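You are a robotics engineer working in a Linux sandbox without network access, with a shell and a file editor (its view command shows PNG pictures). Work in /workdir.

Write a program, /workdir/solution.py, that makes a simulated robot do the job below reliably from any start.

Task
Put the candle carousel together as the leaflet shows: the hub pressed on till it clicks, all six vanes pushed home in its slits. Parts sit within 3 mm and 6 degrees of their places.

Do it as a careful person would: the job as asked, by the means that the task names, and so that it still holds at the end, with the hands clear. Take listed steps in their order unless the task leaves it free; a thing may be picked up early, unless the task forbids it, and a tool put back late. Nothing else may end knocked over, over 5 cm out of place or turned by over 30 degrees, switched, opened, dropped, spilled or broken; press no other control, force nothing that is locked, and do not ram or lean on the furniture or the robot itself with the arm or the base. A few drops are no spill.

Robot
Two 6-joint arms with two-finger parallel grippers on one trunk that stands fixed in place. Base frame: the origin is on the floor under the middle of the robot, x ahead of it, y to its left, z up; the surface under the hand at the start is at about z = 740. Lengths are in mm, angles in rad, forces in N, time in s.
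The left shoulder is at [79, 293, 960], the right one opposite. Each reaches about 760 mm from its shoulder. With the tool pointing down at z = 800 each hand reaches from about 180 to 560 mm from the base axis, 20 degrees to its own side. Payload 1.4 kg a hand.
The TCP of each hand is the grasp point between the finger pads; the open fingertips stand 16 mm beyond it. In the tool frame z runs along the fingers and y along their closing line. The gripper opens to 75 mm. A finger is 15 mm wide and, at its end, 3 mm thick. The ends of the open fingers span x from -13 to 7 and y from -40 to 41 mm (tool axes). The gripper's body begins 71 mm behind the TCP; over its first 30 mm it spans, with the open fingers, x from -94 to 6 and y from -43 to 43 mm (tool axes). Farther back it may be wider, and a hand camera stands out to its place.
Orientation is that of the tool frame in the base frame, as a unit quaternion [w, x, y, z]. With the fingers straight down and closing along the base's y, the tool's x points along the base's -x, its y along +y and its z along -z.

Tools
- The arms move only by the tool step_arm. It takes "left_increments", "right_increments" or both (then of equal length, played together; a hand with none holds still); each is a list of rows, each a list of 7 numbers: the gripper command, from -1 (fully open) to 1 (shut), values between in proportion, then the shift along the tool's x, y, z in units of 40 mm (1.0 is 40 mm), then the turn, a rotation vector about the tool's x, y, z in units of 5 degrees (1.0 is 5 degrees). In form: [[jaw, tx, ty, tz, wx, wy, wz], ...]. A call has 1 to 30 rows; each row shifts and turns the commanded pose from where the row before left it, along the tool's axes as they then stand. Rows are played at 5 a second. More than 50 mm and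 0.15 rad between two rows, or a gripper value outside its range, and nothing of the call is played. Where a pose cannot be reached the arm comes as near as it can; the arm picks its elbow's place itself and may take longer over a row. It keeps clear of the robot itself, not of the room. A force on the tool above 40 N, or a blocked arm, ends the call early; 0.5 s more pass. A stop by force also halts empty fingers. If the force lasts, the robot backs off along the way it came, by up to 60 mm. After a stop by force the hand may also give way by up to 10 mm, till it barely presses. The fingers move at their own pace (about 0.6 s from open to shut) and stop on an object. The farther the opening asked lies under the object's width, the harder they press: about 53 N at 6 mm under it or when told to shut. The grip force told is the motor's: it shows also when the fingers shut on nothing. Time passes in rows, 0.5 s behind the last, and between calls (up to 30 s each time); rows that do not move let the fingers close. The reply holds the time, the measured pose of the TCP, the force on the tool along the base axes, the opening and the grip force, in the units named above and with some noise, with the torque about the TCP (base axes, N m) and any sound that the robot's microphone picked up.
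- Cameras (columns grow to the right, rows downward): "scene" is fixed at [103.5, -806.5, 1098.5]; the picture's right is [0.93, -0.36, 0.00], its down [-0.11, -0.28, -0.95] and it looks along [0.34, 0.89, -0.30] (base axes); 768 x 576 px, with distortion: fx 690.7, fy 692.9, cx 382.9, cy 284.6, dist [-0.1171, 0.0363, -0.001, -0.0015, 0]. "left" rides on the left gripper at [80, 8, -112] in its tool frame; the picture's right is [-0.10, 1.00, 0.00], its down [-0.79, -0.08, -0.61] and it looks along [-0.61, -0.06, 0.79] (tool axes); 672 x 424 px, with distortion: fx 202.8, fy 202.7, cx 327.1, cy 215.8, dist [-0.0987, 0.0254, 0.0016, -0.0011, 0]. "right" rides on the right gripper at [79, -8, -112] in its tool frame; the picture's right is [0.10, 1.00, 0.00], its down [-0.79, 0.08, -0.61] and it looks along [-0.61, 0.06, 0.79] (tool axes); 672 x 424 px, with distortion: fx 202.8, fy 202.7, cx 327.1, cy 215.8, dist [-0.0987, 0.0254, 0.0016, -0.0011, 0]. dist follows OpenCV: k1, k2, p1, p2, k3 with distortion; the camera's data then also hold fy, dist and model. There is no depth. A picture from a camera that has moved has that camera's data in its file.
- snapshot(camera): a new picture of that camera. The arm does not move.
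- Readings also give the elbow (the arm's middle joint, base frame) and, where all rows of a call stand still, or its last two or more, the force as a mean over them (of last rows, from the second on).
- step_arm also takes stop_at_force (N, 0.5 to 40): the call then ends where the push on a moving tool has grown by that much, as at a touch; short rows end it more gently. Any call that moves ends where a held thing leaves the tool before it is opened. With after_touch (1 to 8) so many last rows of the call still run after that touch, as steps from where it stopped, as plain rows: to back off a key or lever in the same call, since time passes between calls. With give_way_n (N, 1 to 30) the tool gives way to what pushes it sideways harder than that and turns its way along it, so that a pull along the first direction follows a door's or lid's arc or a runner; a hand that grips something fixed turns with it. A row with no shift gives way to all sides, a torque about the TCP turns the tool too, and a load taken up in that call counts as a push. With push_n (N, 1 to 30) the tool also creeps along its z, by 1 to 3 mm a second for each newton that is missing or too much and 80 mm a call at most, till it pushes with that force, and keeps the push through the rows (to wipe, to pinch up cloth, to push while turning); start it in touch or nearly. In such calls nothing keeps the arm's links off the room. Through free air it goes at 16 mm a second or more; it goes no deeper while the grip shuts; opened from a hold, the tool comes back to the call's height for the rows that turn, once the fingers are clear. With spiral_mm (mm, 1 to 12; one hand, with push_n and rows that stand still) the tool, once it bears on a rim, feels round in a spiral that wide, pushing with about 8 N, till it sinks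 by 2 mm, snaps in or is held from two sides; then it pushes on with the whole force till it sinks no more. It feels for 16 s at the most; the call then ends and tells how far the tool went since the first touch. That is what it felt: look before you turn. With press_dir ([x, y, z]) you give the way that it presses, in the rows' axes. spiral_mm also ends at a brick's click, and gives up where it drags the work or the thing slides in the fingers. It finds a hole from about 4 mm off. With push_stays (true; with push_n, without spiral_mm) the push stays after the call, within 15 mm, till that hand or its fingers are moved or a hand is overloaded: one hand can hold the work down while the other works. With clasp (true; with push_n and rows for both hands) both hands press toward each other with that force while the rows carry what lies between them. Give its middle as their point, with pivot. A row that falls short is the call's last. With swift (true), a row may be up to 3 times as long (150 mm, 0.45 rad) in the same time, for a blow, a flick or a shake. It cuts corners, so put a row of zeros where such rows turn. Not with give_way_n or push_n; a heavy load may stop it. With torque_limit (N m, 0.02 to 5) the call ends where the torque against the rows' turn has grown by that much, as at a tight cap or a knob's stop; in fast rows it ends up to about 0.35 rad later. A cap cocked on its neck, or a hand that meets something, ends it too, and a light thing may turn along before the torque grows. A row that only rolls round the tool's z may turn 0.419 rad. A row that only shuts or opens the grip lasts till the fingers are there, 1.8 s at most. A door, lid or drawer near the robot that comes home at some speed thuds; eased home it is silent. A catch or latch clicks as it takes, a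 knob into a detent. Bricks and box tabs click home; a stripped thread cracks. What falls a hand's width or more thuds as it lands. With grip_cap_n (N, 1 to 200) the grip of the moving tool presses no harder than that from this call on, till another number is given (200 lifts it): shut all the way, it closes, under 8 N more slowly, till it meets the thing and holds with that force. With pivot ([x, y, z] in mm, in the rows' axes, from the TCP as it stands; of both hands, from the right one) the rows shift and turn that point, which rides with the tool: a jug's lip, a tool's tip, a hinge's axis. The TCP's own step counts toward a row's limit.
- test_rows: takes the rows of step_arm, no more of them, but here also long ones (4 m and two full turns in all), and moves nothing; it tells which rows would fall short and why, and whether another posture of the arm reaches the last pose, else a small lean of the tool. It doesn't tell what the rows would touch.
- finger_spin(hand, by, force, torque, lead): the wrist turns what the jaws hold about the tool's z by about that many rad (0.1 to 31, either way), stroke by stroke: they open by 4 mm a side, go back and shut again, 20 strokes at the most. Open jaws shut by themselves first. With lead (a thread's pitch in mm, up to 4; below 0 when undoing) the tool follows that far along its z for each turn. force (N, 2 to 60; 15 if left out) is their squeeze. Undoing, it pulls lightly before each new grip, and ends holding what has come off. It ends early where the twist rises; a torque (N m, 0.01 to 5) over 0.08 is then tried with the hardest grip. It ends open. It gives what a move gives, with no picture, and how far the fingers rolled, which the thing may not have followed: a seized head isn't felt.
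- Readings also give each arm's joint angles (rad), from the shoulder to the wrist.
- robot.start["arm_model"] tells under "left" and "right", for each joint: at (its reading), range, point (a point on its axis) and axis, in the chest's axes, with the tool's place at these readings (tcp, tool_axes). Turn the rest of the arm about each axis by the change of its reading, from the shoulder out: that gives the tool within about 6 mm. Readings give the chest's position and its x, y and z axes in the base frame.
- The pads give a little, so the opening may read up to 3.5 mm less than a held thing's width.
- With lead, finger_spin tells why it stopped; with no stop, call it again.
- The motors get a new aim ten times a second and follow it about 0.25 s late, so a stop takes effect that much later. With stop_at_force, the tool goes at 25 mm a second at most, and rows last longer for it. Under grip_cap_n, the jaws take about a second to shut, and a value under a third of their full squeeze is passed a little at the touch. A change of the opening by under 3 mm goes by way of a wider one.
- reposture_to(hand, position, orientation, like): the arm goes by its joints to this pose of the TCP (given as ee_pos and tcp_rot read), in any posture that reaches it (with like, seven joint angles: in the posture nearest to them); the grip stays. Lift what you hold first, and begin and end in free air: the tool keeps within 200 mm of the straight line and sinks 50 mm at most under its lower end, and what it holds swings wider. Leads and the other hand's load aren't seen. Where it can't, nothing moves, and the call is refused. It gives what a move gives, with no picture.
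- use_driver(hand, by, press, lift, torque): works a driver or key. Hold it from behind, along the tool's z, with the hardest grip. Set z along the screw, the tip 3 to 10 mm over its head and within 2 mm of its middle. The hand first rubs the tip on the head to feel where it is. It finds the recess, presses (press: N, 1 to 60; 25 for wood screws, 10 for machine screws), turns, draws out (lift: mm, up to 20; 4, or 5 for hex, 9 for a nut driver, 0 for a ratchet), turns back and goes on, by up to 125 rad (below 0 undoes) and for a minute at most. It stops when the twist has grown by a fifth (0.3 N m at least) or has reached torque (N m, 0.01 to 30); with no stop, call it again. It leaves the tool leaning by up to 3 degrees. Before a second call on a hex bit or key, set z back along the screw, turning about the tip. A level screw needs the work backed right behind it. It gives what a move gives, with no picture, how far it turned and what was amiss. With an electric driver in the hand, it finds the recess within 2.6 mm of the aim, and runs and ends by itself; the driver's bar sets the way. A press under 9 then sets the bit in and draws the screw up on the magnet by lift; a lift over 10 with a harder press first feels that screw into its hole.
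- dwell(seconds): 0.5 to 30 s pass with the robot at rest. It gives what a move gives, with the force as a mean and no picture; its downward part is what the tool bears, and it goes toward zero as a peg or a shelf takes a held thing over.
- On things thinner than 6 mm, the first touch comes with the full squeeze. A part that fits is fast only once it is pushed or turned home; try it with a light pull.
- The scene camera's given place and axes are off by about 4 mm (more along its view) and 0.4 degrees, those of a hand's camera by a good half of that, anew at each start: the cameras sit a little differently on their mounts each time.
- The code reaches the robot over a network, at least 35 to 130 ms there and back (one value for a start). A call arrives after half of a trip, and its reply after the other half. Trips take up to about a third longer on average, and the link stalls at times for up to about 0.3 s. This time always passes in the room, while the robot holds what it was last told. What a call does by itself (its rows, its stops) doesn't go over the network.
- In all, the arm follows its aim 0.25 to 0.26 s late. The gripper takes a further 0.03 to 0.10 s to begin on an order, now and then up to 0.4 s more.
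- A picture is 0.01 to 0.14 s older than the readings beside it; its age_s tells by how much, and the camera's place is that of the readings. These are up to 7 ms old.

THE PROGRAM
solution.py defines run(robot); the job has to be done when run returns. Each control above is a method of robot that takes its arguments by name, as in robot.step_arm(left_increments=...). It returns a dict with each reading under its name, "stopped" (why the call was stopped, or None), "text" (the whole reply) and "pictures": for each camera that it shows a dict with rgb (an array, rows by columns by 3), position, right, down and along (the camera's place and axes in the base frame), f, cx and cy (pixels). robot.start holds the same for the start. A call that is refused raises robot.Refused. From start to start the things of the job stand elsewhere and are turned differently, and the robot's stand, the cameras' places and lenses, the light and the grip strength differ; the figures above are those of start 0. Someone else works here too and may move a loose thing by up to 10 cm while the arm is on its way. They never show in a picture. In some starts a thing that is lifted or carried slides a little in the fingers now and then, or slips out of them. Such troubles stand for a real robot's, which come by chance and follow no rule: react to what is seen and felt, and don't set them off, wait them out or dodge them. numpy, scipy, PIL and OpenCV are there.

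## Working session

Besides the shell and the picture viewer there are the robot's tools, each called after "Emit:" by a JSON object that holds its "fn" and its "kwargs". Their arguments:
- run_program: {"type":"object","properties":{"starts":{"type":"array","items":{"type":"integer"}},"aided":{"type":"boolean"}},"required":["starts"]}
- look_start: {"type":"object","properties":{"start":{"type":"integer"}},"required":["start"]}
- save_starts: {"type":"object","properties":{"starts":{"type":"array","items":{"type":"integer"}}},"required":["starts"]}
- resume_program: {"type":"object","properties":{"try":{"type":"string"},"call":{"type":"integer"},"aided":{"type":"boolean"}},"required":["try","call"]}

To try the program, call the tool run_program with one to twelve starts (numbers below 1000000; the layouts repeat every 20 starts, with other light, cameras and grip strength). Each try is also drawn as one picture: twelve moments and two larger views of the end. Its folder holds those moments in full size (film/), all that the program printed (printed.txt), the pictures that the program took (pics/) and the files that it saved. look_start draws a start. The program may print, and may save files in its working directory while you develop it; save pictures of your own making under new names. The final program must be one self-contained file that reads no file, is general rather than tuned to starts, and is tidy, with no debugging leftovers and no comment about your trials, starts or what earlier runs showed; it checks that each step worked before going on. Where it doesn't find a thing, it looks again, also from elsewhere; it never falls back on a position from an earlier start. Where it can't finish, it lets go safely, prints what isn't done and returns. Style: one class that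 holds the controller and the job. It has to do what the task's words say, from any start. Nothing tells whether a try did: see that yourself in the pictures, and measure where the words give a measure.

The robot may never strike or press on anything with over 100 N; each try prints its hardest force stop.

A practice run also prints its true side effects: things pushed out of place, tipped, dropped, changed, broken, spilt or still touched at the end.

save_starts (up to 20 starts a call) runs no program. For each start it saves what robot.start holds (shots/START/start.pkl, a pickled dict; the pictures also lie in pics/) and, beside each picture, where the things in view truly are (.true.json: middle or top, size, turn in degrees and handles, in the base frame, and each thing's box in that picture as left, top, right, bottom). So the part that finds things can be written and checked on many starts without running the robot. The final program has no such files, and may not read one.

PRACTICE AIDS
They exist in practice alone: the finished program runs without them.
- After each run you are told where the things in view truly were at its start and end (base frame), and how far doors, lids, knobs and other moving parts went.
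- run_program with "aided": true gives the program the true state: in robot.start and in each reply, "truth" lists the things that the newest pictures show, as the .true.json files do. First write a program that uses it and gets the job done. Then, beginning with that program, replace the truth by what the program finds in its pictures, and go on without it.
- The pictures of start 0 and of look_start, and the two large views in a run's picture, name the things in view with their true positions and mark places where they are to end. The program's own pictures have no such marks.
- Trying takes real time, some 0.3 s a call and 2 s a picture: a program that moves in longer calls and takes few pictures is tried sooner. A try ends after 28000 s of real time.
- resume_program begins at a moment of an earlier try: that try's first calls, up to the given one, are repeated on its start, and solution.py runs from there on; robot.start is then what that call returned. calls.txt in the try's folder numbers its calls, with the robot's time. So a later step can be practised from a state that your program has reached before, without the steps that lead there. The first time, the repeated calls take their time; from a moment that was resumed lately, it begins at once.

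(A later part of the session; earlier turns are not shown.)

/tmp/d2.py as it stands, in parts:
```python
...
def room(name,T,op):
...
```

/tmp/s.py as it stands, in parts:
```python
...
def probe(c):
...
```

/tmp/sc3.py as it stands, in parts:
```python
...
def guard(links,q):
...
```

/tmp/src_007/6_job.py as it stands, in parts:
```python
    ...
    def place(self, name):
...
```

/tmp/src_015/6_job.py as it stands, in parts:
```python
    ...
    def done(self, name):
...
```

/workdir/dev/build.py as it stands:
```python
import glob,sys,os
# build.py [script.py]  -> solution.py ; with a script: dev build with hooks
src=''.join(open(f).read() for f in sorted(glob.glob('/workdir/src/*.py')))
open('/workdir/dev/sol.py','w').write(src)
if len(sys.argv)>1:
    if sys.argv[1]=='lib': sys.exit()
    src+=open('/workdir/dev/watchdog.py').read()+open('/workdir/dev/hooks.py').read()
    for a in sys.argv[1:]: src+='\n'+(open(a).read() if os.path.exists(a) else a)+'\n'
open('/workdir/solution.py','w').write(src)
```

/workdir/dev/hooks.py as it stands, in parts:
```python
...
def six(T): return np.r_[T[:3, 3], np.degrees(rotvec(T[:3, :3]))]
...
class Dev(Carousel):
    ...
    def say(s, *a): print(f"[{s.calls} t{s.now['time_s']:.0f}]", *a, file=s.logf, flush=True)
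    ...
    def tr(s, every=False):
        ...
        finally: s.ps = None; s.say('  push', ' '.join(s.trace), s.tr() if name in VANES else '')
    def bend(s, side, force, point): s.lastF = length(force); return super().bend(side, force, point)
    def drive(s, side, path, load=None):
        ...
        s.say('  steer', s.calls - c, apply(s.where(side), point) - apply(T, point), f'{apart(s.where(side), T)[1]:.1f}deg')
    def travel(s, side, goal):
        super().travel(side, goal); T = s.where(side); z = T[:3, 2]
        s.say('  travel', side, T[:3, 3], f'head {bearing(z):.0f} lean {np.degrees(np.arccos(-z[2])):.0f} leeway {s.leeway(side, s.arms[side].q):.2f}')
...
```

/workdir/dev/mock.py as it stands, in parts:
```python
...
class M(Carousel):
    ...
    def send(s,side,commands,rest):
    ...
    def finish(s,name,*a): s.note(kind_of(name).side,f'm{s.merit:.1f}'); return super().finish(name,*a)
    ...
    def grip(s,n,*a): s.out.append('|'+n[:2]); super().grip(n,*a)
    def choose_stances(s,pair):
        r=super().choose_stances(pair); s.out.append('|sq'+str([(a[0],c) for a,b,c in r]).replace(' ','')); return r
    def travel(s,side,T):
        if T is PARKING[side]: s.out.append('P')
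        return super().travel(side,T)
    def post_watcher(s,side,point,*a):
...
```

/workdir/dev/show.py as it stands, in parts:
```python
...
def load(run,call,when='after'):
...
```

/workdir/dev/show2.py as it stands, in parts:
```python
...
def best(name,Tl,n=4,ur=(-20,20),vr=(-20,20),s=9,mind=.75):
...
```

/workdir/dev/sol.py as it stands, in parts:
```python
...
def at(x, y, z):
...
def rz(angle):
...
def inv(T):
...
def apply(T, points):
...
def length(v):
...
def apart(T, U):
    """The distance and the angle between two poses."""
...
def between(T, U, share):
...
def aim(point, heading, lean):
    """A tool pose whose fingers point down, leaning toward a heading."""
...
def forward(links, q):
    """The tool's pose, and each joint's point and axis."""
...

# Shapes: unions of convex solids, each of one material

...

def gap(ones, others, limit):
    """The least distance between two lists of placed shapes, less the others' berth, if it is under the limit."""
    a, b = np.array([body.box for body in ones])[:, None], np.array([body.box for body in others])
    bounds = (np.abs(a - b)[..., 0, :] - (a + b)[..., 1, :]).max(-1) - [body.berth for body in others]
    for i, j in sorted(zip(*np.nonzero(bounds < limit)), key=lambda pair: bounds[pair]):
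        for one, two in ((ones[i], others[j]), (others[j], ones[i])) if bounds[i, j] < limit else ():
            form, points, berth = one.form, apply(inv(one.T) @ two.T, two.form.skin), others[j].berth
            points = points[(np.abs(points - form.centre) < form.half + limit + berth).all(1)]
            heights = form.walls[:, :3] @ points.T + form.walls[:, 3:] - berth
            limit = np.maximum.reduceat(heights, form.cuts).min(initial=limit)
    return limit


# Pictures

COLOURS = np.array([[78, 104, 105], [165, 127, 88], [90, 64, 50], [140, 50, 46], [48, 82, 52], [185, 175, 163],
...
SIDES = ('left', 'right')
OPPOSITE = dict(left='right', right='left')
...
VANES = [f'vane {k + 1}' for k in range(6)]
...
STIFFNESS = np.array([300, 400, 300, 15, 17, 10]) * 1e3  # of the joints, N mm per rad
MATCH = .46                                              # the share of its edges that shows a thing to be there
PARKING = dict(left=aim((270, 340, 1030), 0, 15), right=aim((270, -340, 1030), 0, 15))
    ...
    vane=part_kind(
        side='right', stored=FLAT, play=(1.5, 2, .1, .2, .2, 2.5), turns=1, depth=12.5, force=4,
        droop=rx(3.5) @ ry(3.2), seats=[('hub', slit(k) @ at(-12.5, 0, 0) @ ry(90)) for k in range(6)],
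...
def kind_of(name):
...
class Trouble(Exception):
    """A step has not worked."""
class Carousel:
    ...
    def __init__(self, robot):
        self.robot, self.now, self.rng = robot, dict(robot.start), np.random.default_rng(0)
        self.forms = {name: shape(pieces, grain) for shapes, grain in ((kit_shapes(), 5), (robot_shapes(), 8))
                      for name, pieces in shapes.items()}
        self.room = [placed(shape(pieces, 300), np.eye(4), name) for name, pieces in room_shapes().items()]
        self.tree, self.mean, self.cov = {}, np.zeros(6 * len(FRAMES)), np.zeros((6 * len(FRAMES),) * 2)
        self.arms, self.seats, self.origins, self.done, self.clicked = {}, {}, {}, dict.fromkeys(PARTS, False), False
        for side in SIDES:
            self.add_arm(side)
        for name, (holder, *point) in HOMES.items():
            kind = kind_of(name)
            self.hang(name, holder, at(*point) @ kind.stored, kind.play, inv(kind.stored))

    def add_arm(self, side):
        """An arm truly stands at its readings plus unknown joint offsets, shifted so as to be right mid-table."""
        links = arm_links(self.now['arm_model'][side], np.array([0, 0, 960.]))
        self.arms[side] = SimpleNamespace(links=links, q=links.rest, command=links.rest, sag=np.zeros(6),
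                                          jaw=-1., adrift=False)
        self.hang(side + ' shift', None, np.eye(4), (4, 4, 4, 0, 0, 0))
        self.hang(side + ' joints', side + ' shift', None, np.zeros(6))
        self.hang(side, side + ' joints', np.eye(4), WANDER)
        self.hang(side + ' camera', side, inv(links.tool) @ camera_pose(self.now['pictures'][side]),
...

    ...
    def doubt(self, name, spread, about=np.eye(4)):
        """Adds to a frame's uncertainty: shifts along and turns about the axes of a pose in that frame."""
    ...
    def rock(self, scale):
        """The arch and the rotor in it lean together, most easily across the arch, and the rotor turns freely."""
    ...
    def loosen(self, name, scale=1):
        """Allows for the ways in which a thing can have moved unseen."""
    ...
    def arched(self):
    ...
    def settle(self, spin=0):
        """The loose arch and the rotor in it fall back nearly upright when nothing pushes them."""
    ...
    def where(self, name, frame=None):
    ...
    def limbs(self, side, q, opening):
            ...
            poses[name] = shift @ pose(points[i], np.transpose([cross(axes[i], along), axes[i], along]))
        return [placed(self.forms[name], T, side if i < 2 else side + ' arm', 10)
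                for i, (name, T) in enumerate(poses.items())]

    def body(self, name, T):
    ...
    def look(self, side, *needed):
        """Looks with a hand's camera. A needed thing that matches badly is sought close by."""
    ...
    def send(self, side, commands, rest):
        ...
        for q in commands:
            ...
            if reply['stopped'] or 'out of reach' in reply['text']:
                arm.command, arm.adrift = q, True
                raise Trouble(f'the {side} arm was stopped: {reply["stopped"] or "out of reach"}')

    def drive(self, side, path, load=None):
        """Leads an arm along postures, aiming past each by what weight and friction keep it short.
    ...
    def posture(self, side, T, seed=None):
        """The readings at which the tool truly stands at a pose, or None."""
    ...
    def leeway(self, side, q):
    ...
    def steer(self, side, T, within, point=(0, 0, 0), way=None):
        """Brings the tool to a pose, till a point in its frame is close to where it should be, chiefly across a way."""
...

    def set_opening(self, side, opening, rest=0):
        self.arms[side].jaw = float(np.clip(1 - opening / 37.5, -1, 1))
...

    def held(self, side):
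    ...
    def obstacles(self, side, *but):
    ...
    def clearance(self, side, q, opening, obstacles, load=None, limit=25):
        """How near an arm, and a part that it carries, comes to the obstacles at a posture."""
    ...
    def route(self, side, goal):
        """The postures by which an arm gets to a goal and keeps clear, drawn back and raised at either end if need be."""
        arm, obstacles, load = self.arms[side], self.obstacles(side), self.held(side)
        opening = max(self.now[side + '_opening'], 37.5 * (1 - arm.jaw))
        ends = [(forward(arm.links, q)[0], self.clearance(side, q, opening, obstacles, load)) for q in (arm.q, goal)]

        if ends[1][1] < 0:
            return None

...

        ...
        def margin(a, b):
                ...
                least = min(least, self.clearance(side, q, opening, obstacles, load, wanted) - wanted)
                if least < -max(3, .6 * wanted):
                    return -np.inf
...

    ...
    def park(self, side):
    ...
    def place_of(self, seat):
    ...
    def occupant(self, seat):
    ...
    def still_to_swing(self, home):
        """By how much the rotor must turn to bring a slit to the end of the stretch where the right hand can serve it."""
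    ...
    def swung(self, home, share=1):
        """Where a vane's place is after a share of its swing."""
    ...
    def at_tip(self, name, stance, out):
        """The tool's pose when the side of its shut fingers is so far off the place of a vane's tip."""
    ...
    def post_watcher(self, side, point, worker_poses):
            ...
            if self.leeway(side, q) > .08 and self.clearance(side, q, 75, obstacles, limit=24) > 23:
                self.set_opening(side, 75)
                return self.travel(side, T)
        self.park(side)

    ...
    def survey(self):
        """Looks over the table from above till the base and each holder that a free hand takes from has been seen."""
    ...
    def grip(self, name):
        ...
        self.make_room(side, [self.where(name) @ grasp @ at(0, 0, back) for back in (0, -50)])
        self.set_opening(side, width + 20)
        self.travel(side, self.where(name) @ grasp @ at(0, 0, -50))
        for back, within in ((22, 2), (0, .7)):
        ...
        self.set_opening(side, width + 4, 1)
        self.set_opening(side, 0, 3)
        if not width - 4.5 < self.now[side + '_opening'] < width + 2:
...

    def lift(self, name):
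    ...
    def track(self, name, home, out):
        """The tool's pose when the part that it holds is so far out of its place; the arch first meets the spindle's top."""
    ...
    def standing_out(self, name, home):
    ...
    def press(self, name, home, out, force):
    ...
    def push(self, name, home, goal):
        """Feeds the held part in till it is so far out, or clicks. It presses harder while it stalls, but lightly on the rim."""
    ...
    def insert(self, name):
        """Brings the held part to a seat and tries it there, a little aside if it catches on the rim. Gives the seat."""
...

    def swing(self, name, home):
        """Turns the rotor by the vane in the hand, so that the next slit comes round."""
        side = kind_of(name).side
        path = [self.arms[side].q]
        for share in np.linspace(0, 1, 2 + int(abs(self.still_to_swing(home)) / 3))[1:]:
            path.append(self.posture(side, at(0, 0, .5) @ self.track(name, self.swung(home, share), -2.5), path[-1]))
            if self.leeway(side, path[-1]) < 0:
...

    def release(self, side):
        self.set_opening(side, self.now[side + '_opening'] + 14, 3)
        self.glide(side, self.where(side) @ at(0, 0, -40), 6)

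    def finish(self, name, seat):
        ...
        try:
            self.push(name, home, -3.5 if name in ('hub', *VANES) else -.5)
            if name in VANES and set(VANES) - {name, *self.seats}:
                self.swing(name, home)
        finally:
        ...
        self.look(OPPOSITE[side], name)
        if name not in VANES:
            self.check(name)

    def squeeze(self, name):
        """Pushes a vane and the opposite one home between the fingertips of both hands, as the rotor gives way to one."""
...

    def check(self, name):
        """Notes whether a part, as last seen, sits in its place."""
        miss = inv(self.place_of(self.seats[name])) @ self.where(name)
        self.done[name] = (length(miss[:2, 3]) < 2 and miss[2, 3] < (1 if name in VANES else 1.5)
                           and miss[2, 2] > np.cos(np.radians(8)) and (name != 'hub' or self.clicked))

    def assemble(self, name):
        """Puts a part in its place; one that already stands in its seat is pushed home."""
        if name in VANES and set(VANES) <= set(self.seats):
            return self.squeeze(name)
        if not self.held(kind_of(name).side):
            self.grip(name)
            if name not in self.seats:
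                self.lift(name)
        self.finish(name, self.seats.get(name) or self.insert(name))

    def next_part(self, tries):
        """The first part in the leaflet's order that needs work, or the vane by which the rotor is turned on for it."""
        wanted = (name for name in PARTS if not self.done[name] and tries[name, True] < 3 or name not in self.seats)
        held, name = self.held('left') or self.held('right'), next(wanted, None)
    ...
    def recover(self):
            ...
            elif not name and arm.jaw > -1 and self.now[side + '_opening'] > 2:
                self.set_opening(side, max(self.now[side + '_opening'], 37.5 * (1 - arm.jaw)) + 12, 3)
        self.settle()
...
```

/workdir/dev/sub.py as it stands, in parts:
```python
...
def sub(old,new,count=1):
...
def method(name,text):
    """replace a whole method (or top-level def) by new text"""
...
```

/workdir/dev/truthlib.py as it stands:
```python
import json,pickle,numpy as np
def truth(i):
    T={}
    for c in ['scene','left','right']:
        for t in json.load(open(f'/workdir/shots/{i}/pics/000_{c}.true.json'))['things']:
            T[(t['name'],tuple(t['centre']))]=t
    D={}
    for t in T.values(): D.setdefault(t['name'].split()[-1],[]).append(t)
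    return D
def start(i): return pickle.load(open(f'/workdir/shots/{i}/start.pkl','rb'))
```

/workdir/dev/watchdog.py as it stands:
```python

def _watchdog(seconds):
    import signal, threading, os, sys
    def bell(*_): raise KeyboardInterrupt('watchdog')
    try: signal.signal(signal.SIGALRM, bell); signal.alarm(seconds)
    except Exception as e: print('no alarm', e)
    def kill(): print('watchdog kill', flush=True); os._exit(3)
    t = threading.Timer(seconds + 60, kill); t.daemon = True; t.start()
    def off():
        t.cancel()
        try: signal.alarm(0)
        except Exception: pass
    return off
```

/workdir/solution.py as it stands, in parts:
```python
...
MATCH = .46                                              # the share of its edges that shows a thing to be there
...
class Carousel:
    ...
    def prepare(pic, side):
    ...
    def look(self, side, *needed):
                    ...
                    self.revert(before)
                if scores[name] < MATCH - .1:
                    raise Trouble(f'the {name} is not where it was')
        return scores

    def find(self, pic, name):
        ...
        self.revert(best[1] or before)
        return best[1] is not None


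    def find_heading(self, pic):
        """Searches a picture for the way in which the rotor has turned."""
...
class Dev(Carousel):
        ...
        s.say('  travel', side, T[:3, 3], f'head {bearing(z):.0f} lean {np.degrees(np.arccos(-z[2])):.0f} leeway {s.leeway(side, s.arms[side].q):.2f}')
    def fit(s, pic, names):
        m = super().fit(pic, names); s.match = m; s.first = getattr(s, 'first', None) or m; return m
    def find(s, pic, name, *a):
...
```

```bash
cd /workdir; grep -l test_rows runs/*/solution.py dev/*.py 2>/dev/null; grep -h -i "test_rows" runs/*/calls.txt | head -3 | cut -c1-300; grep -h -i "fall short\|falls short\|all rows\|every row" runs/00*/printed.txt | head -5 | cut -c1-400; cat dev/show.py; sed -n 1,5p runs/016_start105/calls.txt | cut -c1-200; grep -n "=====" runs/016_start105/log.txt | cut -c1-80 | tr '\n' ';'
```

```text
runs/014_start0/solution.py
runs/015_start0/solution.py
435 619.6 s test_rows
436 620.6 s test_rows
437 621.0 s test_rows
import cv2,numpy as np
def overlay(c,pic,names=None,sc=2,crop=None):
    e=c.edges(pic,names or c.known()); im=pic['rgb'][...,::-1]; crop=crop or [0,0,im.shape[1],im.shape[0]]
    im=cv2.resize(np.ascontiguousarray(im[crop[1]:crop[3],crop[0]:crop[2]]),None,fx=sc,fy=sc,interpolation=cv2.INTER_CUBIC)
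    for p in (e.uv-crop[:2]+.5)*sc-.5: cv2.circle(im,(int(p[0]*16),int(p[1]*16)),14,(0,255,0),-1,cv2.LINE_AA,4)
    return im
import pickle,sys,glob
sys.path.insert(0,'/workdir/dev')
def load(run,call,when='after'):
    import sol
    st=pickle.load(open(sorted(glob.glob(run+'/ck_*.pkl'))[0],'rb'))
    class R: start=st['start']
    c=load.c=getattr(load,'c',None) or sol.Carousel(R)
    d=pickle.load(open(f'{run}/lk_{call:04d}.pkl','rb')); c.revert(d[when]); c.arms=d['arms']; c.now.update(d['now']); side=d['pic']['camera'].split()[0]
    k=sorted(glob.glob(run+"/lk_*.pkl")).index(f"{run}/lk_{call:04d}.pkl"); f=sorted([x for x in glob.glob(run+"/pics/*.png") if "/000_" not in x],key=lambda x:int(x.split("/")[-1].split("_")[0]))[k:]
    pic=c.prepare({**d['pic'],'rgb':cv2.imread(f[0])[...,::-1].copy()},side); c.truth=d['truth']
    return c,pic
def ck(f):
    import sol
    st=pickle.load(open(f,'rb'))
    class R: start=st.pop('start')
    c=sol.Carousel(R); now=st.pop('now'); c.__dict__.update(st); c.now.update(now); return c
if __name__=='__main__':
    # show.py run scale cols raw(0/1/2) call[:name[:w:h]]...
    from sol import *
    run,sc,cols,raw=sys.argv[1],float(sys.argv[2]),int(sys.argv[3]),int(sys.argv[4]); ims=[]
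    for a in sys.argv[5:]:
        a=a.split(':'); c,pic=load(run,int(a[0])); crop=None
        if len(a)>1:
            n=a[1].replace('_',' '); w,h=map(int,a[2:4]) if len(a)>2 else (200,150)
            p=project(pic,apply(c.where(n,pic['camera']),c.forms[n.split()[0]].centre if n not in SIDES else [0,0,0])).astype(int)
            x,y=np.clip(p[0]-w//2,0,672-w),np.clip(p[1]-h//2,0,424-h); crop=[x,y,x+w,y+h]
        for names in [[c.known()+list(SIDES)],[['base_']],[['base_'],c.known()+list(SIDES)]][raw]:
            im=overlay(c,pic,names,sc,crop); cv2.putText(im,a[0],(3,14),0,.5,(0,255,255),1); ims.append(im)
    H=max(i.shape[0] for i in ims);W=max(i.shape[1] for i in ims); ims=[np.pad(i,((0,H-i.shape[0]),(0,W-i.shape[1]),(0,0))) for i in ims]
    while len(ims)%cols: ims.append(0*ims[0])
    cv2.imwrite('/workdir/v/m.png',np.vstack([np.hstack(ims[i:i+cols]) for i in range(0,len(ims),cols)]))
1 4.3 s step_arm
2 4.4 s snapshot
3 16.8 s step_arm
4 16.9 s snapshot
5 26.5 s step_arm
1:[0 t0] ===== recover real 2;10:[4 t17] ===== pick spindle real 68;17:[14 t38] ===== place spindle real 106;29:[38 t72] ===== finish spindle real 181;34:[49 t85] ===== pick arch real 204;41:[61 t108] ===== place arch real 239;54:[107 t185] ===== finish arch real 425;59:[116 t195] ===== pick candle 1 real 449;66:[130 t231] ===== place candle 1 real 502;78:[147 t266] ===== finish candle 1 real 580;83:[155 t276] ===== pick candle 2 real 600;90:[166 t299] ===== place candle 2 real 653;102:[191 t353] ===== finish candle 2 real 782;107:[203 t367] ===== pick hub real 813;114:[219 t394] ===== place hub real 859;126:[238 t425] ===== finish hub real 951;132:[245 t434] ===== pick vane 1 real 974;139:[258 t456] ===== place vane 1 real 1008;152:[280 t494] ===== finish vane 1 real 1106;158:[289 t507] =====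 pick vane 2 real 1135;165:[302 t530] ===== place vane 2 real 1166;213:[406 t664] ===== finish vane 2 real 1468;219:[416 t680] ===== pick vane 3 real 1503;226:[433 t707] ===== place vane 3 real 1543;238:[456 t748] ===== finish vane 3 real 1638;244:[464 t763] ===== pick vane 4 real 1674;251:[476 t785] ===== place vane 4 real 1705;264:[497 t823] ===== finish vane 4 real 1800;270:[507 t839] ===== pick vane 5 real 1836;277:[520 t862] ===== place vane 5 real 1869;310:[589 t952] ===== finish vane 5 real 2099;316:[597 t967] ===== pick vane 6 real 2138;323:[630 t1014] ===== place vane 6 real 2201;326:[631 t1019] ===== recover real 2211;331:[637 t1031] ===== place vane 6 real 2233;344:[653 t1063] ===== finish vane 6 real 2318;349:[660 t1073] ===== squeeze vane 1 real 2345;375:[686 t1116] ===== squeeze vane 2 real 2427;402:[714 t1172] ===== squeeze vane 3 real 2523;427:[736 t1209] ===== pick finial real 2586;434:[746 t1227] ===== place finial real 2616;447:[762 t1262] ===== finish finial real 2704;452:[767 t1269] ===== inspect real 2719;472:[779 t1300] ===== end real 2751;
```

```bash
cd /workdir; grep -n -B3 -A6 test_rows runs/015_start0/solution.py | cut -c1-220 | head -40; cat runs/014_start0/printed.txt | cut -c1-400 | head -20; grep -i -h "test\|short\|reach" runs/014_start0/log.txt runs/015_start0/printed.txt | head -8 | cut -c1-400
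```

```text
1387-        for q in sel:
1388-            U = forward(arm.links, q)[0]; step, T = inv(T) @ U, U
1389-            rows.append(np.r_[-1, step[:3, 3] / 40, np.degrees(rotvec(step[:3, :3])) / 5].tolist())
1390:        try: r = c.robot.r.test_rows(left_increments=rows)
1391-        except Exception as e: r = dict(text=repr(e))
1392-        out.append((sel, r['text']))
1393-    pickle.dump(dict(out=out, right=c.arms['right'].q, cmd=c.arms['right'].command), open('probe.pkl', 'wb')); c.say('probe', len(out), out[0][1][:300])
1394-def script(c):
1395-    for n in VANES: c.hang(n, 'rest', at(*HOMES[n][1:]) @ FLAT, KINDS['vane'].play, inv(FLAT))
1396-    name = 'hub'; s = 'left'; c.ps = None
script
    name = 'vane 1'; r = 'right'; c.grip(name); c.lift(name); seat, home = c.insert(name); c.push(name, home, -3); c.press(name, home, -.5, 0)
                                  ~~~~~~^^^^^^
  File "solution.py", line 1302, in grip
    def grip(s, name): s.check('pick ' + name); s.pushing = name; return super().grip(name)
                       ~~~~~~~^^^^^^^^^^^^^^^^
  File "solution.py", line 1301, in check
    pickle.dump(st, open(f'ck_{s.calls:04d}_{tag.replace(" ", "")}.pkl', 'wb')); s.say('=====', tag, f'real {time.time() - s.t0:.0f}')
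    ~~~~~~~~~~~^^^^^^^^^^^^^^^^^^^^^^^^^^^^^^^^^^^^^^^^^^^^^^^^^^^^^^^^^^^^^^^^
AttributeError: Can't get local object 'script.<locals>.<lambda>'

Traceback (most recent call last):
  File "solution.py", line 1364, in run
    if c: c.check('end'); pickle.dump(c.rec, open('rec.pkl', 'wb')); print('calls', c.calls, 'sim', c.now['time_s'], 'real', round(time.time() - c.t0))
          ~~~~~~~^^^^^^^
  File "solution.py", line 1301, in check
```

```bash
cd /workdir; ls runs/014_start0/*.pkl runs/015_start0/probe.pkl 2>/dev/null | grep -v 'lk_\|ck_'; python3 - <<'E'
import pickle,glob
for f in glob.glob('runs/01[45]*/probe.pkl'):
    d=pickle.load(open(f,'rb'))
    for s,t in d['out'][:6]: print(len(s),repr(t[:500]))
E
```

```text
runs/015_start0/probe.pkl
29 'every row is in reach'
20 'every row is in reach'
29 'every row is in reach'
29 'every row is in reach'
29 'every row is in reach'
29 'every row is in reach'
```

```bash
cd /workdir; python3 - <<'E'
import pickle,glob,collections
d=pickle.load(open('runs/015_start0/probe.pkl','rb'))
print(collections.Counter(t[:260] for s,t in d['out']).most_common(8))
E
sed -n 1372,1390p runs/015_start0/solution.py | cut -c1-250
```

```text
[('every row is in reach', 84)]
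    R = c.limbs('right', c.arms['right'].q, 32); P = c.where('right')[:3, 3]; t0 = time.time()
    for k in range(3000):
        if len(out) >= 110 or time.time() - t0 > 200: break
        end = aim(P + [0, 0, 70] + rng.normal(size=3) * 50, rng.uniform(-110, 70), rng.uniform(15, 80))
        d = unit(np.array([0, 1, .5]) + rng.normal(size=3) * .6)
        qs = [inverse(arm.links, pose(d * u) @ end, arm.links.rest) for u in np.arange(260, -1, -4.)]
        ok = [q is not None and slack(arm.links, q) > .08 for q in qs]; sel = []
        for q, o in zip(qs, ok):
            if o:
                g = c.clearance(s, q, 75, R, None, 200)
                if g < 95: sel.append(q)
                if g < -10 or len(sel) == 29: break
            elif sel: break
        if len(sel) < 15 or c.clearance(s, sel[0], 75, R, None, 200) < 80: continue
        T = T0; rows = []
        for q in sel:
            U = forward(arm.links, q)[0]; step, T = inv(T) @ U, U
            rows.append(np.r_[-1, step[:3, 3] / 40, np.degrees(rotvec(step[:3, :3])) / 5].tolist())
        try: r = c.robot.r.test_rows(left_increments=rows)
```

```bash
cd /workdir; export OMP_NUM_THREADS=1; cat > /tmp/ed1.py <<'E'
import sys; sys.path.insert(0,'/workdir/dev')
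from sub import *
# guard
method('placed','''
def placed(form, T, frame, balls=None):
    """A shape at a pose, with the middle and half size of the upright box round it."""
    return SimpleNamespace(form=form, T=T, frame=frame, balls=balls,
                           box=(apply(T, form.centre), np.abs(T[:3, :3]) @ form.half))
''')
method('gap','''
def gap(ones, others, limit):
    """The least distance between two lists of placed shapes or their guard balls, if it is under the limit."""
    for a, b in product(*([body.balls for body in group if body.balls is not None] for group in (ones, others))):
        limit = min(limit, (length(a[:, None, :3] - b[:, :3]) - a[:, 3:] - b[:, 3]).min())
    a, b = np.array([body.box for body in ones])[:, None], np.array([body.box for body in others])
    bounds = (np.abs(a - b)[..., 0, :] - (a + b)[..., 1, :]).max(-1)
    for i, j in sorted(zip(*np.nonzero(bounds < limit)), key=lambda pair: bounds[pair]):
        for one, two in ((ones[i], others[j]), (others[j], ones[i])) if bounds[i, j] < limit else ():
            form, points = one.form, apply(inv(one.T) @ two.T, two.form.skin)
            points = points[(np.abs(points - form.centre) < form.half + limit).all(1)]
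            heights = form.walls[:, :3] @ points.T + form.walls[:, 3:]
            limit = np.maximum.reduceat(heights, form.cuts).min(initial=limit)
    return limit
''')
sub('''# Shapes: unions''','''def guard(links, q):
    """Balls (centre, radius) round an arm as it is read, out of which the robot keeps the other arm's."""
    tool, points, _ = forward(links, q)
    hand = apply(tool, [[-44, 0, -80], [-15, 0, -35], [0, 0, 0]])
    return np.c_[np.vstack([np.linspace(points[2], points[3], 4), points[4:], hand]), [66, 52, 44, 49, 69, 44, 62, 44, 19]]


# Shapes: unions''')
sub('''        return [placed(self.forms[name], T, side if i < 2 else side + ' arm', 10)
                for i, (name, T) in enumerate(poses.items())]''','''        balls = dict(palm=guard(self.arms[side].links, q))
        return [placed(self.forms[name], T, side if i < 2 else side + ' arm', balls.get(name))
                for i, (name, T) in enumerate(poses.items())]''')
sub("jaw=-1., adrift=False)","jaw=-1., stopped_at=0)")
sub("arm.command, arm.adrift = q, True","arm.command, arm.stopped_at = q, reply['time_s']")
method('glide','''
    def follow(self, side, poses, load=None):
        """Moves the tool through poses, one in each row."""
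        path = [self.arms[side].q]
        for T in poses:
            path.append(self.posture(side, T, path[-1]))
            if self.leeway(side, path[-1]) < min(0, self.leeway(side, path[0]) - .03):
                raise Trouble(f'the {side} hand cannot reach that far')
        self.drive(side, path[1:], load)

    def glide(self, side, T, pace=8, load=None):
        """Moves the tool along a straight line, by the pace in each row."""
        start = self.where(side)
        distance, angle = apart(start, T)
        shares = np.linspace(0, 1, 2 + int(max(distance / pace, angle / 3)))[1:]
        self.follow(side, [between(start, T, share) for share in shares], load)
''')
method('set_opening','''
    def set_opening(self, side, opening, rows=3):
        jaw = float(np.clip(1 - opening / 37.5, -1, 1))
        if jaw != self.arms[side].jaw:
            self.arms[side].jaw = jaw
            self.send(side, [], rows)
''')
sub('''        opening = max(self.now[side + '_opening'], 37.5 * (1 - arm.jaw))
        ends = [(forward(arm.links, q)[0], self.clearance(side, q, opening, obstacles, load)) for q in (arm.q, goal)]

''','''        opening = self.now[side + '_opening']
        ends = [(forward(arm.links, q)[0], self.clearance(side, q, opening, obstacles, load)) for q in (arm.q, goal)]
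''')
sub("if least < -max(3, .6 * wanted):","if least < -max(1, .6 * wanted):")
method('travel','''
    def travel(self, side, T, opening=None):
        """Takes a hand to a pose by a free way; an empty hand that bars all ways is parked first.

        The fingers take a new opening before they set out, or on arrival where that leaves more room.
        """
        arm, goal, other = self.arms[side], self.posture(side, T), OPPOSITE[side]
        if self.leeway(side, goal) < 0:
            raise Trouble(f'the {side} hand cannot reach its place')
        if opening is not None:
            things = self.obstacles(side, other, other + ' arm')
            self.set_opening(side, max((opening, 37.5 * (1 - arm.jaw)), key=lambda width: min(
                self.clearance(side, q, width, things, limit=15) for q in (arm.q, goal))))
        path = self.route(side, goal)
        if path is None and T is not PARKING[side] and not self.held(other):
            self.park(other)
            path = self.route(side, goal)
        if path is None:
            raise Trouble(f'the {side} hand has no free way')
        if arm.stopped_at:
            arm.command, arm.sag, arm.stopped_at = arm.q, np.zeros(6), 0
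        if path:
            self.drive(side, path)
        if opening is not None:
            self.set_opening(side, opening)
''')
sub('''        if jaw != self.arms[side].jaw:''','''        if abs(jaw - self.arms[side].jaw) > .01:''')
sub('''                self.set_opening(side, 75)
                return self.travel(side, T)''','''                return self.travel(side, T, 75)''')
sub('''                self.set_opening(side, 75)
                self.travel(side, aim((x, sign * y, 1020), sign * heading, 18))''','''                self.travel(side, aim((x, sign * y, 1020), sign * heading, 18), 75)''')
sub('''        self.set_opening(side, width + 20)
        self.travel(side, self.where(name) @ grasp @ at(0, 0, -50))''','''        self.travel(side, self.where(name) @ grasp @ at(0, 0, -50), width + 20)''')
sub("self.set_opening(side, 0, 3)","self.set_opening(side, 0)")
sub("self.set_opening(side, self.now[side + '_opening'] + 14, 3)","self.set_opening(side, self.now[side + '_opening'] + 14)")
sub("37.5 * (1 - arm.jaw)) + 12, 3)","37.5 * (1 - arm.jaw)) + 12)")
sub('''            self.set_opening(side, 75)
            self.travel(side, aim(self.where('base')[:3, 3] + [-30, sign * 40, 275], -sign * 35, 25))''','''            self.travel(side, aim(self.where('base')[:3, 3] + [-30, sign * 40, 275], -sign * 35, 25), 75)''')
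sub('''        for side in SIDES:
            if self.held(side):
                self.park(side)
        self.survey()''','''        jammed = any(arm.stopped_at for arm in self.arms.values())
        for side in sorted(SIDES, key=lambda side: self.arms[side].stopped_at):
            if jammed or self.held(side):
                self.park(side)
        self.survey()''')
# vanes
method('enter','''
    def watch(self, name, seat):
        """Looks with both hands how far the held part stands out of a seat, after a push that may have moved either."""
        side = kind_of(name).side
        if self.arched() and seat[0] != 'base':
            self.rock(1.5 if name in VANES else .5)
        self.loosen('base', .1)
        self.loosen(name, .5)
        self.look(side, name)
        self.look(OPPOSITE[side], seat[0], name)
        return self.standing_out(name, self.place_of(seat))

    def feed(self, name, seat, home):
        """Feeds a vane in, quivering up and down, and follows the rotor as it gives way. Tells whether it went deep."""
        def given_way():
            return (self.where('base') - self.where('hub'))[:2, 3] @ home[:2, 2]

        out = self.standing_out(name, home)
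        for _ in range(5):
            step = min(max(5, 10 - given_way()), out + 2)
            rows = 3 * int(np.ceil(step / 1.2))
            self.follow('right', [at(0, 0, .4 + QUIVER * np.sin(np.pi * k / 3)) @ self.track(name, home, out - step * k / rows)
                                  for k in range(1, rows + 1)], 0)
            before, out, home = out, self.watch(name, seat), self.place_of(seat)
            if out < 2 or before - out < step / 2 and given_way() > 6:
                break
        return out < 3.5

    def enter(self, name, seat, shift):
        """Sets the held part into a seat under the eyes of both hands, or draws it back. Tells whether it went in."""
        kind, side = kind_of(name), kind_of(name).side
        self.steer(side, self.track(name, self.place_of(seat), kind.entry + 6), 1.5)
        self.look(side, seat[0], name)
        self.look(OPPOSITE[side], seat[0], name)
        home, entered = self.place_of(seat) @ at(*shift, 0), False
        self.steer(side, self.track(name, home, kind.entry + 2), .5, apply(self.where(name, side), kind.first), home[:3, 2])
        try:
            if name in VANES:
                entered = self.feed(name, seat, home)
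            else:
                self.push(name, home, kind.depth - 8)
                entered = self.watch(name, seat) < kind.depth - 4.5
        finally:
            entered |= name == 'hub' and self.clicked
            if not entered:
                self.press(name, home, kind.entry + 8, 0)
                self.settle()
                self.loosen(name)
        return entered
''')
sub("MATCH = .46 ","QUIVER = 2\nMATCH = .46 ")
method('swing','''
    def swing(self, name, home):
        """Turns the rotor by the vane in the hand, so that the next slit comes round."""
        shares = np.linspace(0, 1, 2 + int(abs(self.still_to_swing(home)) / 3))[1:]
        self.follow('right', [at(0, 0, .5) @ self.track(name, self.swung(home, share), -2.5) for share in shares], 0)
''')
sub('''            self.push(name, home, -3.5 if name in ('hub', *VANES) else -.5)
            if name in VANES and set(VANES) - {name, *self.seats}:
''','''            if name not in VANES:
                self.push(name, home, -3.5 if name == 'hub' else -.5)
            elif set(VANES) - {name, *self.seats}:
''')
sub("turns=1, depth=12.5, force=4,","turns=1, depth=12.5,")
method('squeeze','''
    def facing(self, name):
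        return self.occupant(('hub', rz(180) @ self.seats[name][1]))

    def squeeze(self, name):
        """Pushes a vane and the opposite one home between the fingertips of both hands, and the rotor upright with them."""
        pair = name, self.facing(name)
        plan = self.choose_stances(pair)
        for side, vane, stance in plan:
            self.travel(side, self.at_tip(vane, stance, 18), 0)
            self.look(side, 'hub', vane)
        for side, vane, stance in plan:
            self.steer(side, self.at_tip(vane, stance, 5 + self.standing_out(vane, self.place_of(self.seats[vane]))), 1.5)
            self.look(side, 'hub', vane)
        way = self.place_of(self.seats[name])[:3, 2] * [1, 1, 0]
        lean = (self.where('hub') - self.where('base'))[:3, 3] @ way * way
        for out, force, share in ((0, 0, 0), (-2, 0, .5), (-2, 2, 1), (0, 0, 1), (3, 0, 1), (18, 0, 1)):
            for side, vane, stance in plan:
                T, home = at(*-share * lean) @ self.at_tip(vane, stance, out), self.place_of(self.seats[vane])
                self.glide(side, T, 3, self.bend(side, -force * home[:3, 2], T[:3, 3]))
        self.settle()
        for vane in pair:
            self.doubt(vane, (.2, .2, 2, 1, 1, 1))
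        for side, vane, _ in plan:
            self.look(side, 'hub', vane)
        for vane in pair:
            self.check(vane)
''')
method('check','''
    def check(self, name):
        """Notes whether a part, as last seen, sits in its place. Opposite vanes are measured together, from tip to tip."""
        miss = inv(self.place_of(self.seats[name])) @ self.where(name)
        if name in VANES and self.facing(name):
            miss[2, 3] = (miss[2, 3] + self.standing_out(self.facing(name), self.place_of(self.seats[self.facing(name)]))) / 2
        self.done[name] = (length(miss[:2, 3]) < 2 and miss[2, 3] < 1.4 and (name != 'hub' or self.clicked)
                           and miss[2, 2] > np.cos(np.radians(1.6 if name == 'spindle' and self.arched() else 8)))
''')
method('assemble','''
    def assemble(self, name):
        """Puts a part in its place; one that already stands in its seat is pushed home, or set upright."""
        if set(VANES) <= set(self.seats) and name in ('spindle', 'arch', *VANES):
            return self.squeeze(name if name in VANES else max(VANES, key=lambda vane: self.where(vane, 'base')[1, 2]))
        if not self.held(kind_of(name).side):
            self.grip(name)
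            if name not in self.seats:
                self.lift(name)
        self.finish(name, self.seats.get(name) or self.insert(name))
''')
sub("if not self.done[name] and tries[name, True] < 3 or name not in self.seats","if not self.done[name] and tries[name, True] < 2 or name not in self.seats")
sub("    def travel(s, side, goal):\n        super().travel(side, goal);","    def travel(s, side, goal, *a):\n        super().travel(side, goal, *a);")
sub("    def bend(s, side, force, point):","""    def watch(s, name, seat):
        r = super().watch(name, seat); s.say('  watch', name, six(inv(s.place_of(seat)) @ s.where(name)), 'hub', s.where('hub', 'base')[:2, 3] if 'hub' in s.seats else '', s.tr() if name in VANES else ''); return r
    def bend(s, side, force, point):""")
E
python3 /tmp/ed1.py && sed -i 's/def travel(s,side,T):/def travel(s,side,T,*a):/; s/return super().travel(side,T)/return super().travel(side,T,*a)/' dev/mock.py && python3 dev/build.py lib && (timeout 560 python3 dev/mock.py '[2,5]' > /tmp/m1.txt 2>&1 & timeout 560 python3 dev/mock.py '[13,18]' > /tmp/m2.txt 2>&1; wait; cat /tmp/m1.txt /tmp/m2.txt | cut -c1-1200)
```

```text
The carousel is together.
2 123s sim647 |sp w187@-144^9 l-34/20m1.0 |ar P w197@-75^19 l11/68m0.9 |ca w197@-122^8 l-39/55m1.0 |ca w274@-178^18 l-104/55m0.8 |hu P w227@-122^13 l-49/15m1.0 |va P w235@126^46 r11/35m0.9 |va P w235@96^46 r-15/35m0.9 |va w235@96^46 r-15/35m0.9 |va w235@96^46 r-15/35m0.9 |va w235@96^46 r-15/35m0.9 |va w235@96^46 r-15/35m0.9 |sq[('r',(-1,0,10)),('l',(-1,0,55))] |sq[('l',(-1,0,10)),('r',(1,0,25))] P |sq[('l',(-1,0,10)),('r',(1,0,10))] |fi P w227@-107^13 l-30/15m-0.5 P P P
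The carousel is together.
5 131s sim671 |sp w187@-144^9 l-39/20m1.0 |ar P w236@-55^12 l51/30m0.7 |ca w280@-119^29 l-44/45m1.0 |ca w287@-61^15 l51/35m0.4 |hu w227@-107^13 l-39/10m1.0 |va P w235@141^46 r21/35m0.9 |va P w235@96^46 r-12/35m0.9 |va w235@136^36 r17/45m0.9 |va P w235@96^46 r-12/35m0.9 |va w235@96^46 r-12/35m0.9 |va w235@96^46 r5/36m0.9 |sq[('r',(-1,0,10)),('l',(-1,0,40))] |sq[('l',(-1,0,10)),('r',(1,0,25))] P |sq[('l',(-1,0,10)),('r',(1,0,10))] |fi P w227@-107^13 l-27/15m-0.5 P P P
The carousel is together.
13 122s sim659 |sp w187@-144^9 l-32/20m1.0 |ar P w198@-75^19 l13/68m0.6 |ca w198@-137^8 l-42/55m1.0 |ca w287@-178^28 l-107/45m0.6 |hu P w228@-107^13 l-32/15m1.0 |va P w198@47^8 r45/36m0.9 |va w287@97^40 r-19/35m0.9 |va w236@111^45 r-2/36m0.9 |va P w287@97^40 r-19/35m0.9 |va w287@97^40 r-19/35m0.9 |va w287@97^40 r-19/35m0.9 |sq[('r',(-1,0,10)),('l',(-1,0,55))] |sq[('l',(-1,0,10)),('r',(1,0,25))] P |sq[('l',(-1,0,10)),('r',(1,0,10))] |fi P w236@-115^12 l-34/25m-0.6 P P P
The carousel is together.
18 116s sim629 |sp w187@-144^9 l-37/20m1.0 |ar P w197@-90^19 l-7/68m0.3 |ca w236@-115^12 l-32/45m1.0 |ca w197@-121^38 l-97/45m0.4 |hu w228@-107^13 l-37/20m1.0 |va P w235@142^46 r23/35m0.8 |va P w286@98^41 r-19/35m0.9 |va w286@98^41 r-19/35m0.9 |va w286@98^41 r-19/35m0.9 |va w286@98^41 r-19/35m0.9 |va w286@98^41 r-19/35m0.9 |sq[('r',(-1,0,10)),('l',(-1,20,55))] |sq[('l',(-1,0,10)),('r',(1,0,40))] P |sq[('l',(-1,0,25)),('r',(1,0,10))] |fi P w236@-115^12 l-34/25m-0.6 P P P
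```

```bash
cd /workdir; export OMP_NUM_THREADS=1; mkdir -p /tmp/old; cat /tmp/src_016/*.py > /tmp/old/sol.py; cp dev/truthlib.py /tmp/old/; sed 's#/workdir/dev#/tmp/old#' dev/mock.py > /tmp/old/mock.py; (timeout 560 python3 /tmp/old/mock.py '[2]' > /tmp/m1.txt 2>&1 & timeout 560 python3 /tmp/old/mock.py '[18]' > /tmp/m2.txt 2>&1; wait; cat /tmp/m1.txt /tmp/m2.txt | cut -c1-1200)
```

```text
The carousel is together.
2 124s sim600 |sp w234@-118^17 l-34/20m1.0 |ar P w197@-75^19 l11/68m0.9 |ca w236@-115^12 l-39/55m1.0 |ca w274@-178^18 l-104/55m0.8 |hu P w280@-104^29 l-49/15m1.0 |va P w235@111^46 r11/35m0.9 |va P w235@76^36 r-15/35m0.9 |va w235@76^36 r-15/35m0.9 |va w235@76^36 r-15/35m0.9 |va w235@76^36 r-15/35m0.9 |va w235@76^36 r-15/35m0.9 |sq[('r',(-1,0,10)),('l',(-1,0,55))] |sq[('l',(-1,0,10)),('r',(1,0,25))] P |sq[('l',(-1,0,10)),('r',(1,0,10))] |fi P w274@-103^18 l-30/15m-0.5 P P P
The carousel is together.
18 125s sim596 |sp w235@-118^17 l-37/20m1.0 |ar P w197@-90^19 l-7/68m0.3 |ca w236@-115^12 l-32/45m1.0 |ca w197@-136^38 l-97/45m0.4 |hu P w274@-103^18 l-37/20m1.0 |va P w235@127^46 r23/35m0.8 |va P w235@85^12 r-19/35m0.9 |va w235@85^12 r-19/35m0.9 |va w235@85^12 r-19/35m0.9 |va w235@85^12 r-19/35m0.9 |va w235@85^12 r-19/35m0.9 |sq[('r',(-1,0,10)),('l',(-1,20,55))] |sq[('l',(-1,0,10)),('r',(1,0,40))] P |sq[('l',(-1,0,25)),('r',(1,0,10))] |fi P w280@-116^16 l-34/25m-0.6 P P P
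```

```bash
cd /workdir; export OMP_NUM_THREADS=1; cat > /tmp/ed2.py <<'E'
import sys; sys.path.insert(0,'/workdir/dev')
from sub import *
sub('''                if scores[name] < MATCH - .1:
                    raise Trouble''','''                if scores[name] < MATCH - .1:
                    self.done[name] = False
                    raise Trouble''')
sub('''    def fit(s, pic, names):
        m =''','''    def prepare(s, pic, side): return super().prepare(pic, side) if 'rgb' in pic else None
    def fit(s, pic, names):
        if pic is None: return {}
        m =''')
sub("        return best[1] is not None\n\n\n","        return best[1] is not None\n\n")
E
python3 /tmp/ed2.py; cat /tmp/full.py; python3 dev/build.py /tmp/full.py; python3 -c "
import ast;ast.parse(open('solution.py').read())"; rm -rf /tmp/src_017; cp -r src /tmp/src_017
```

```text
LIMIT = 5400
def script(c): c.work()
```

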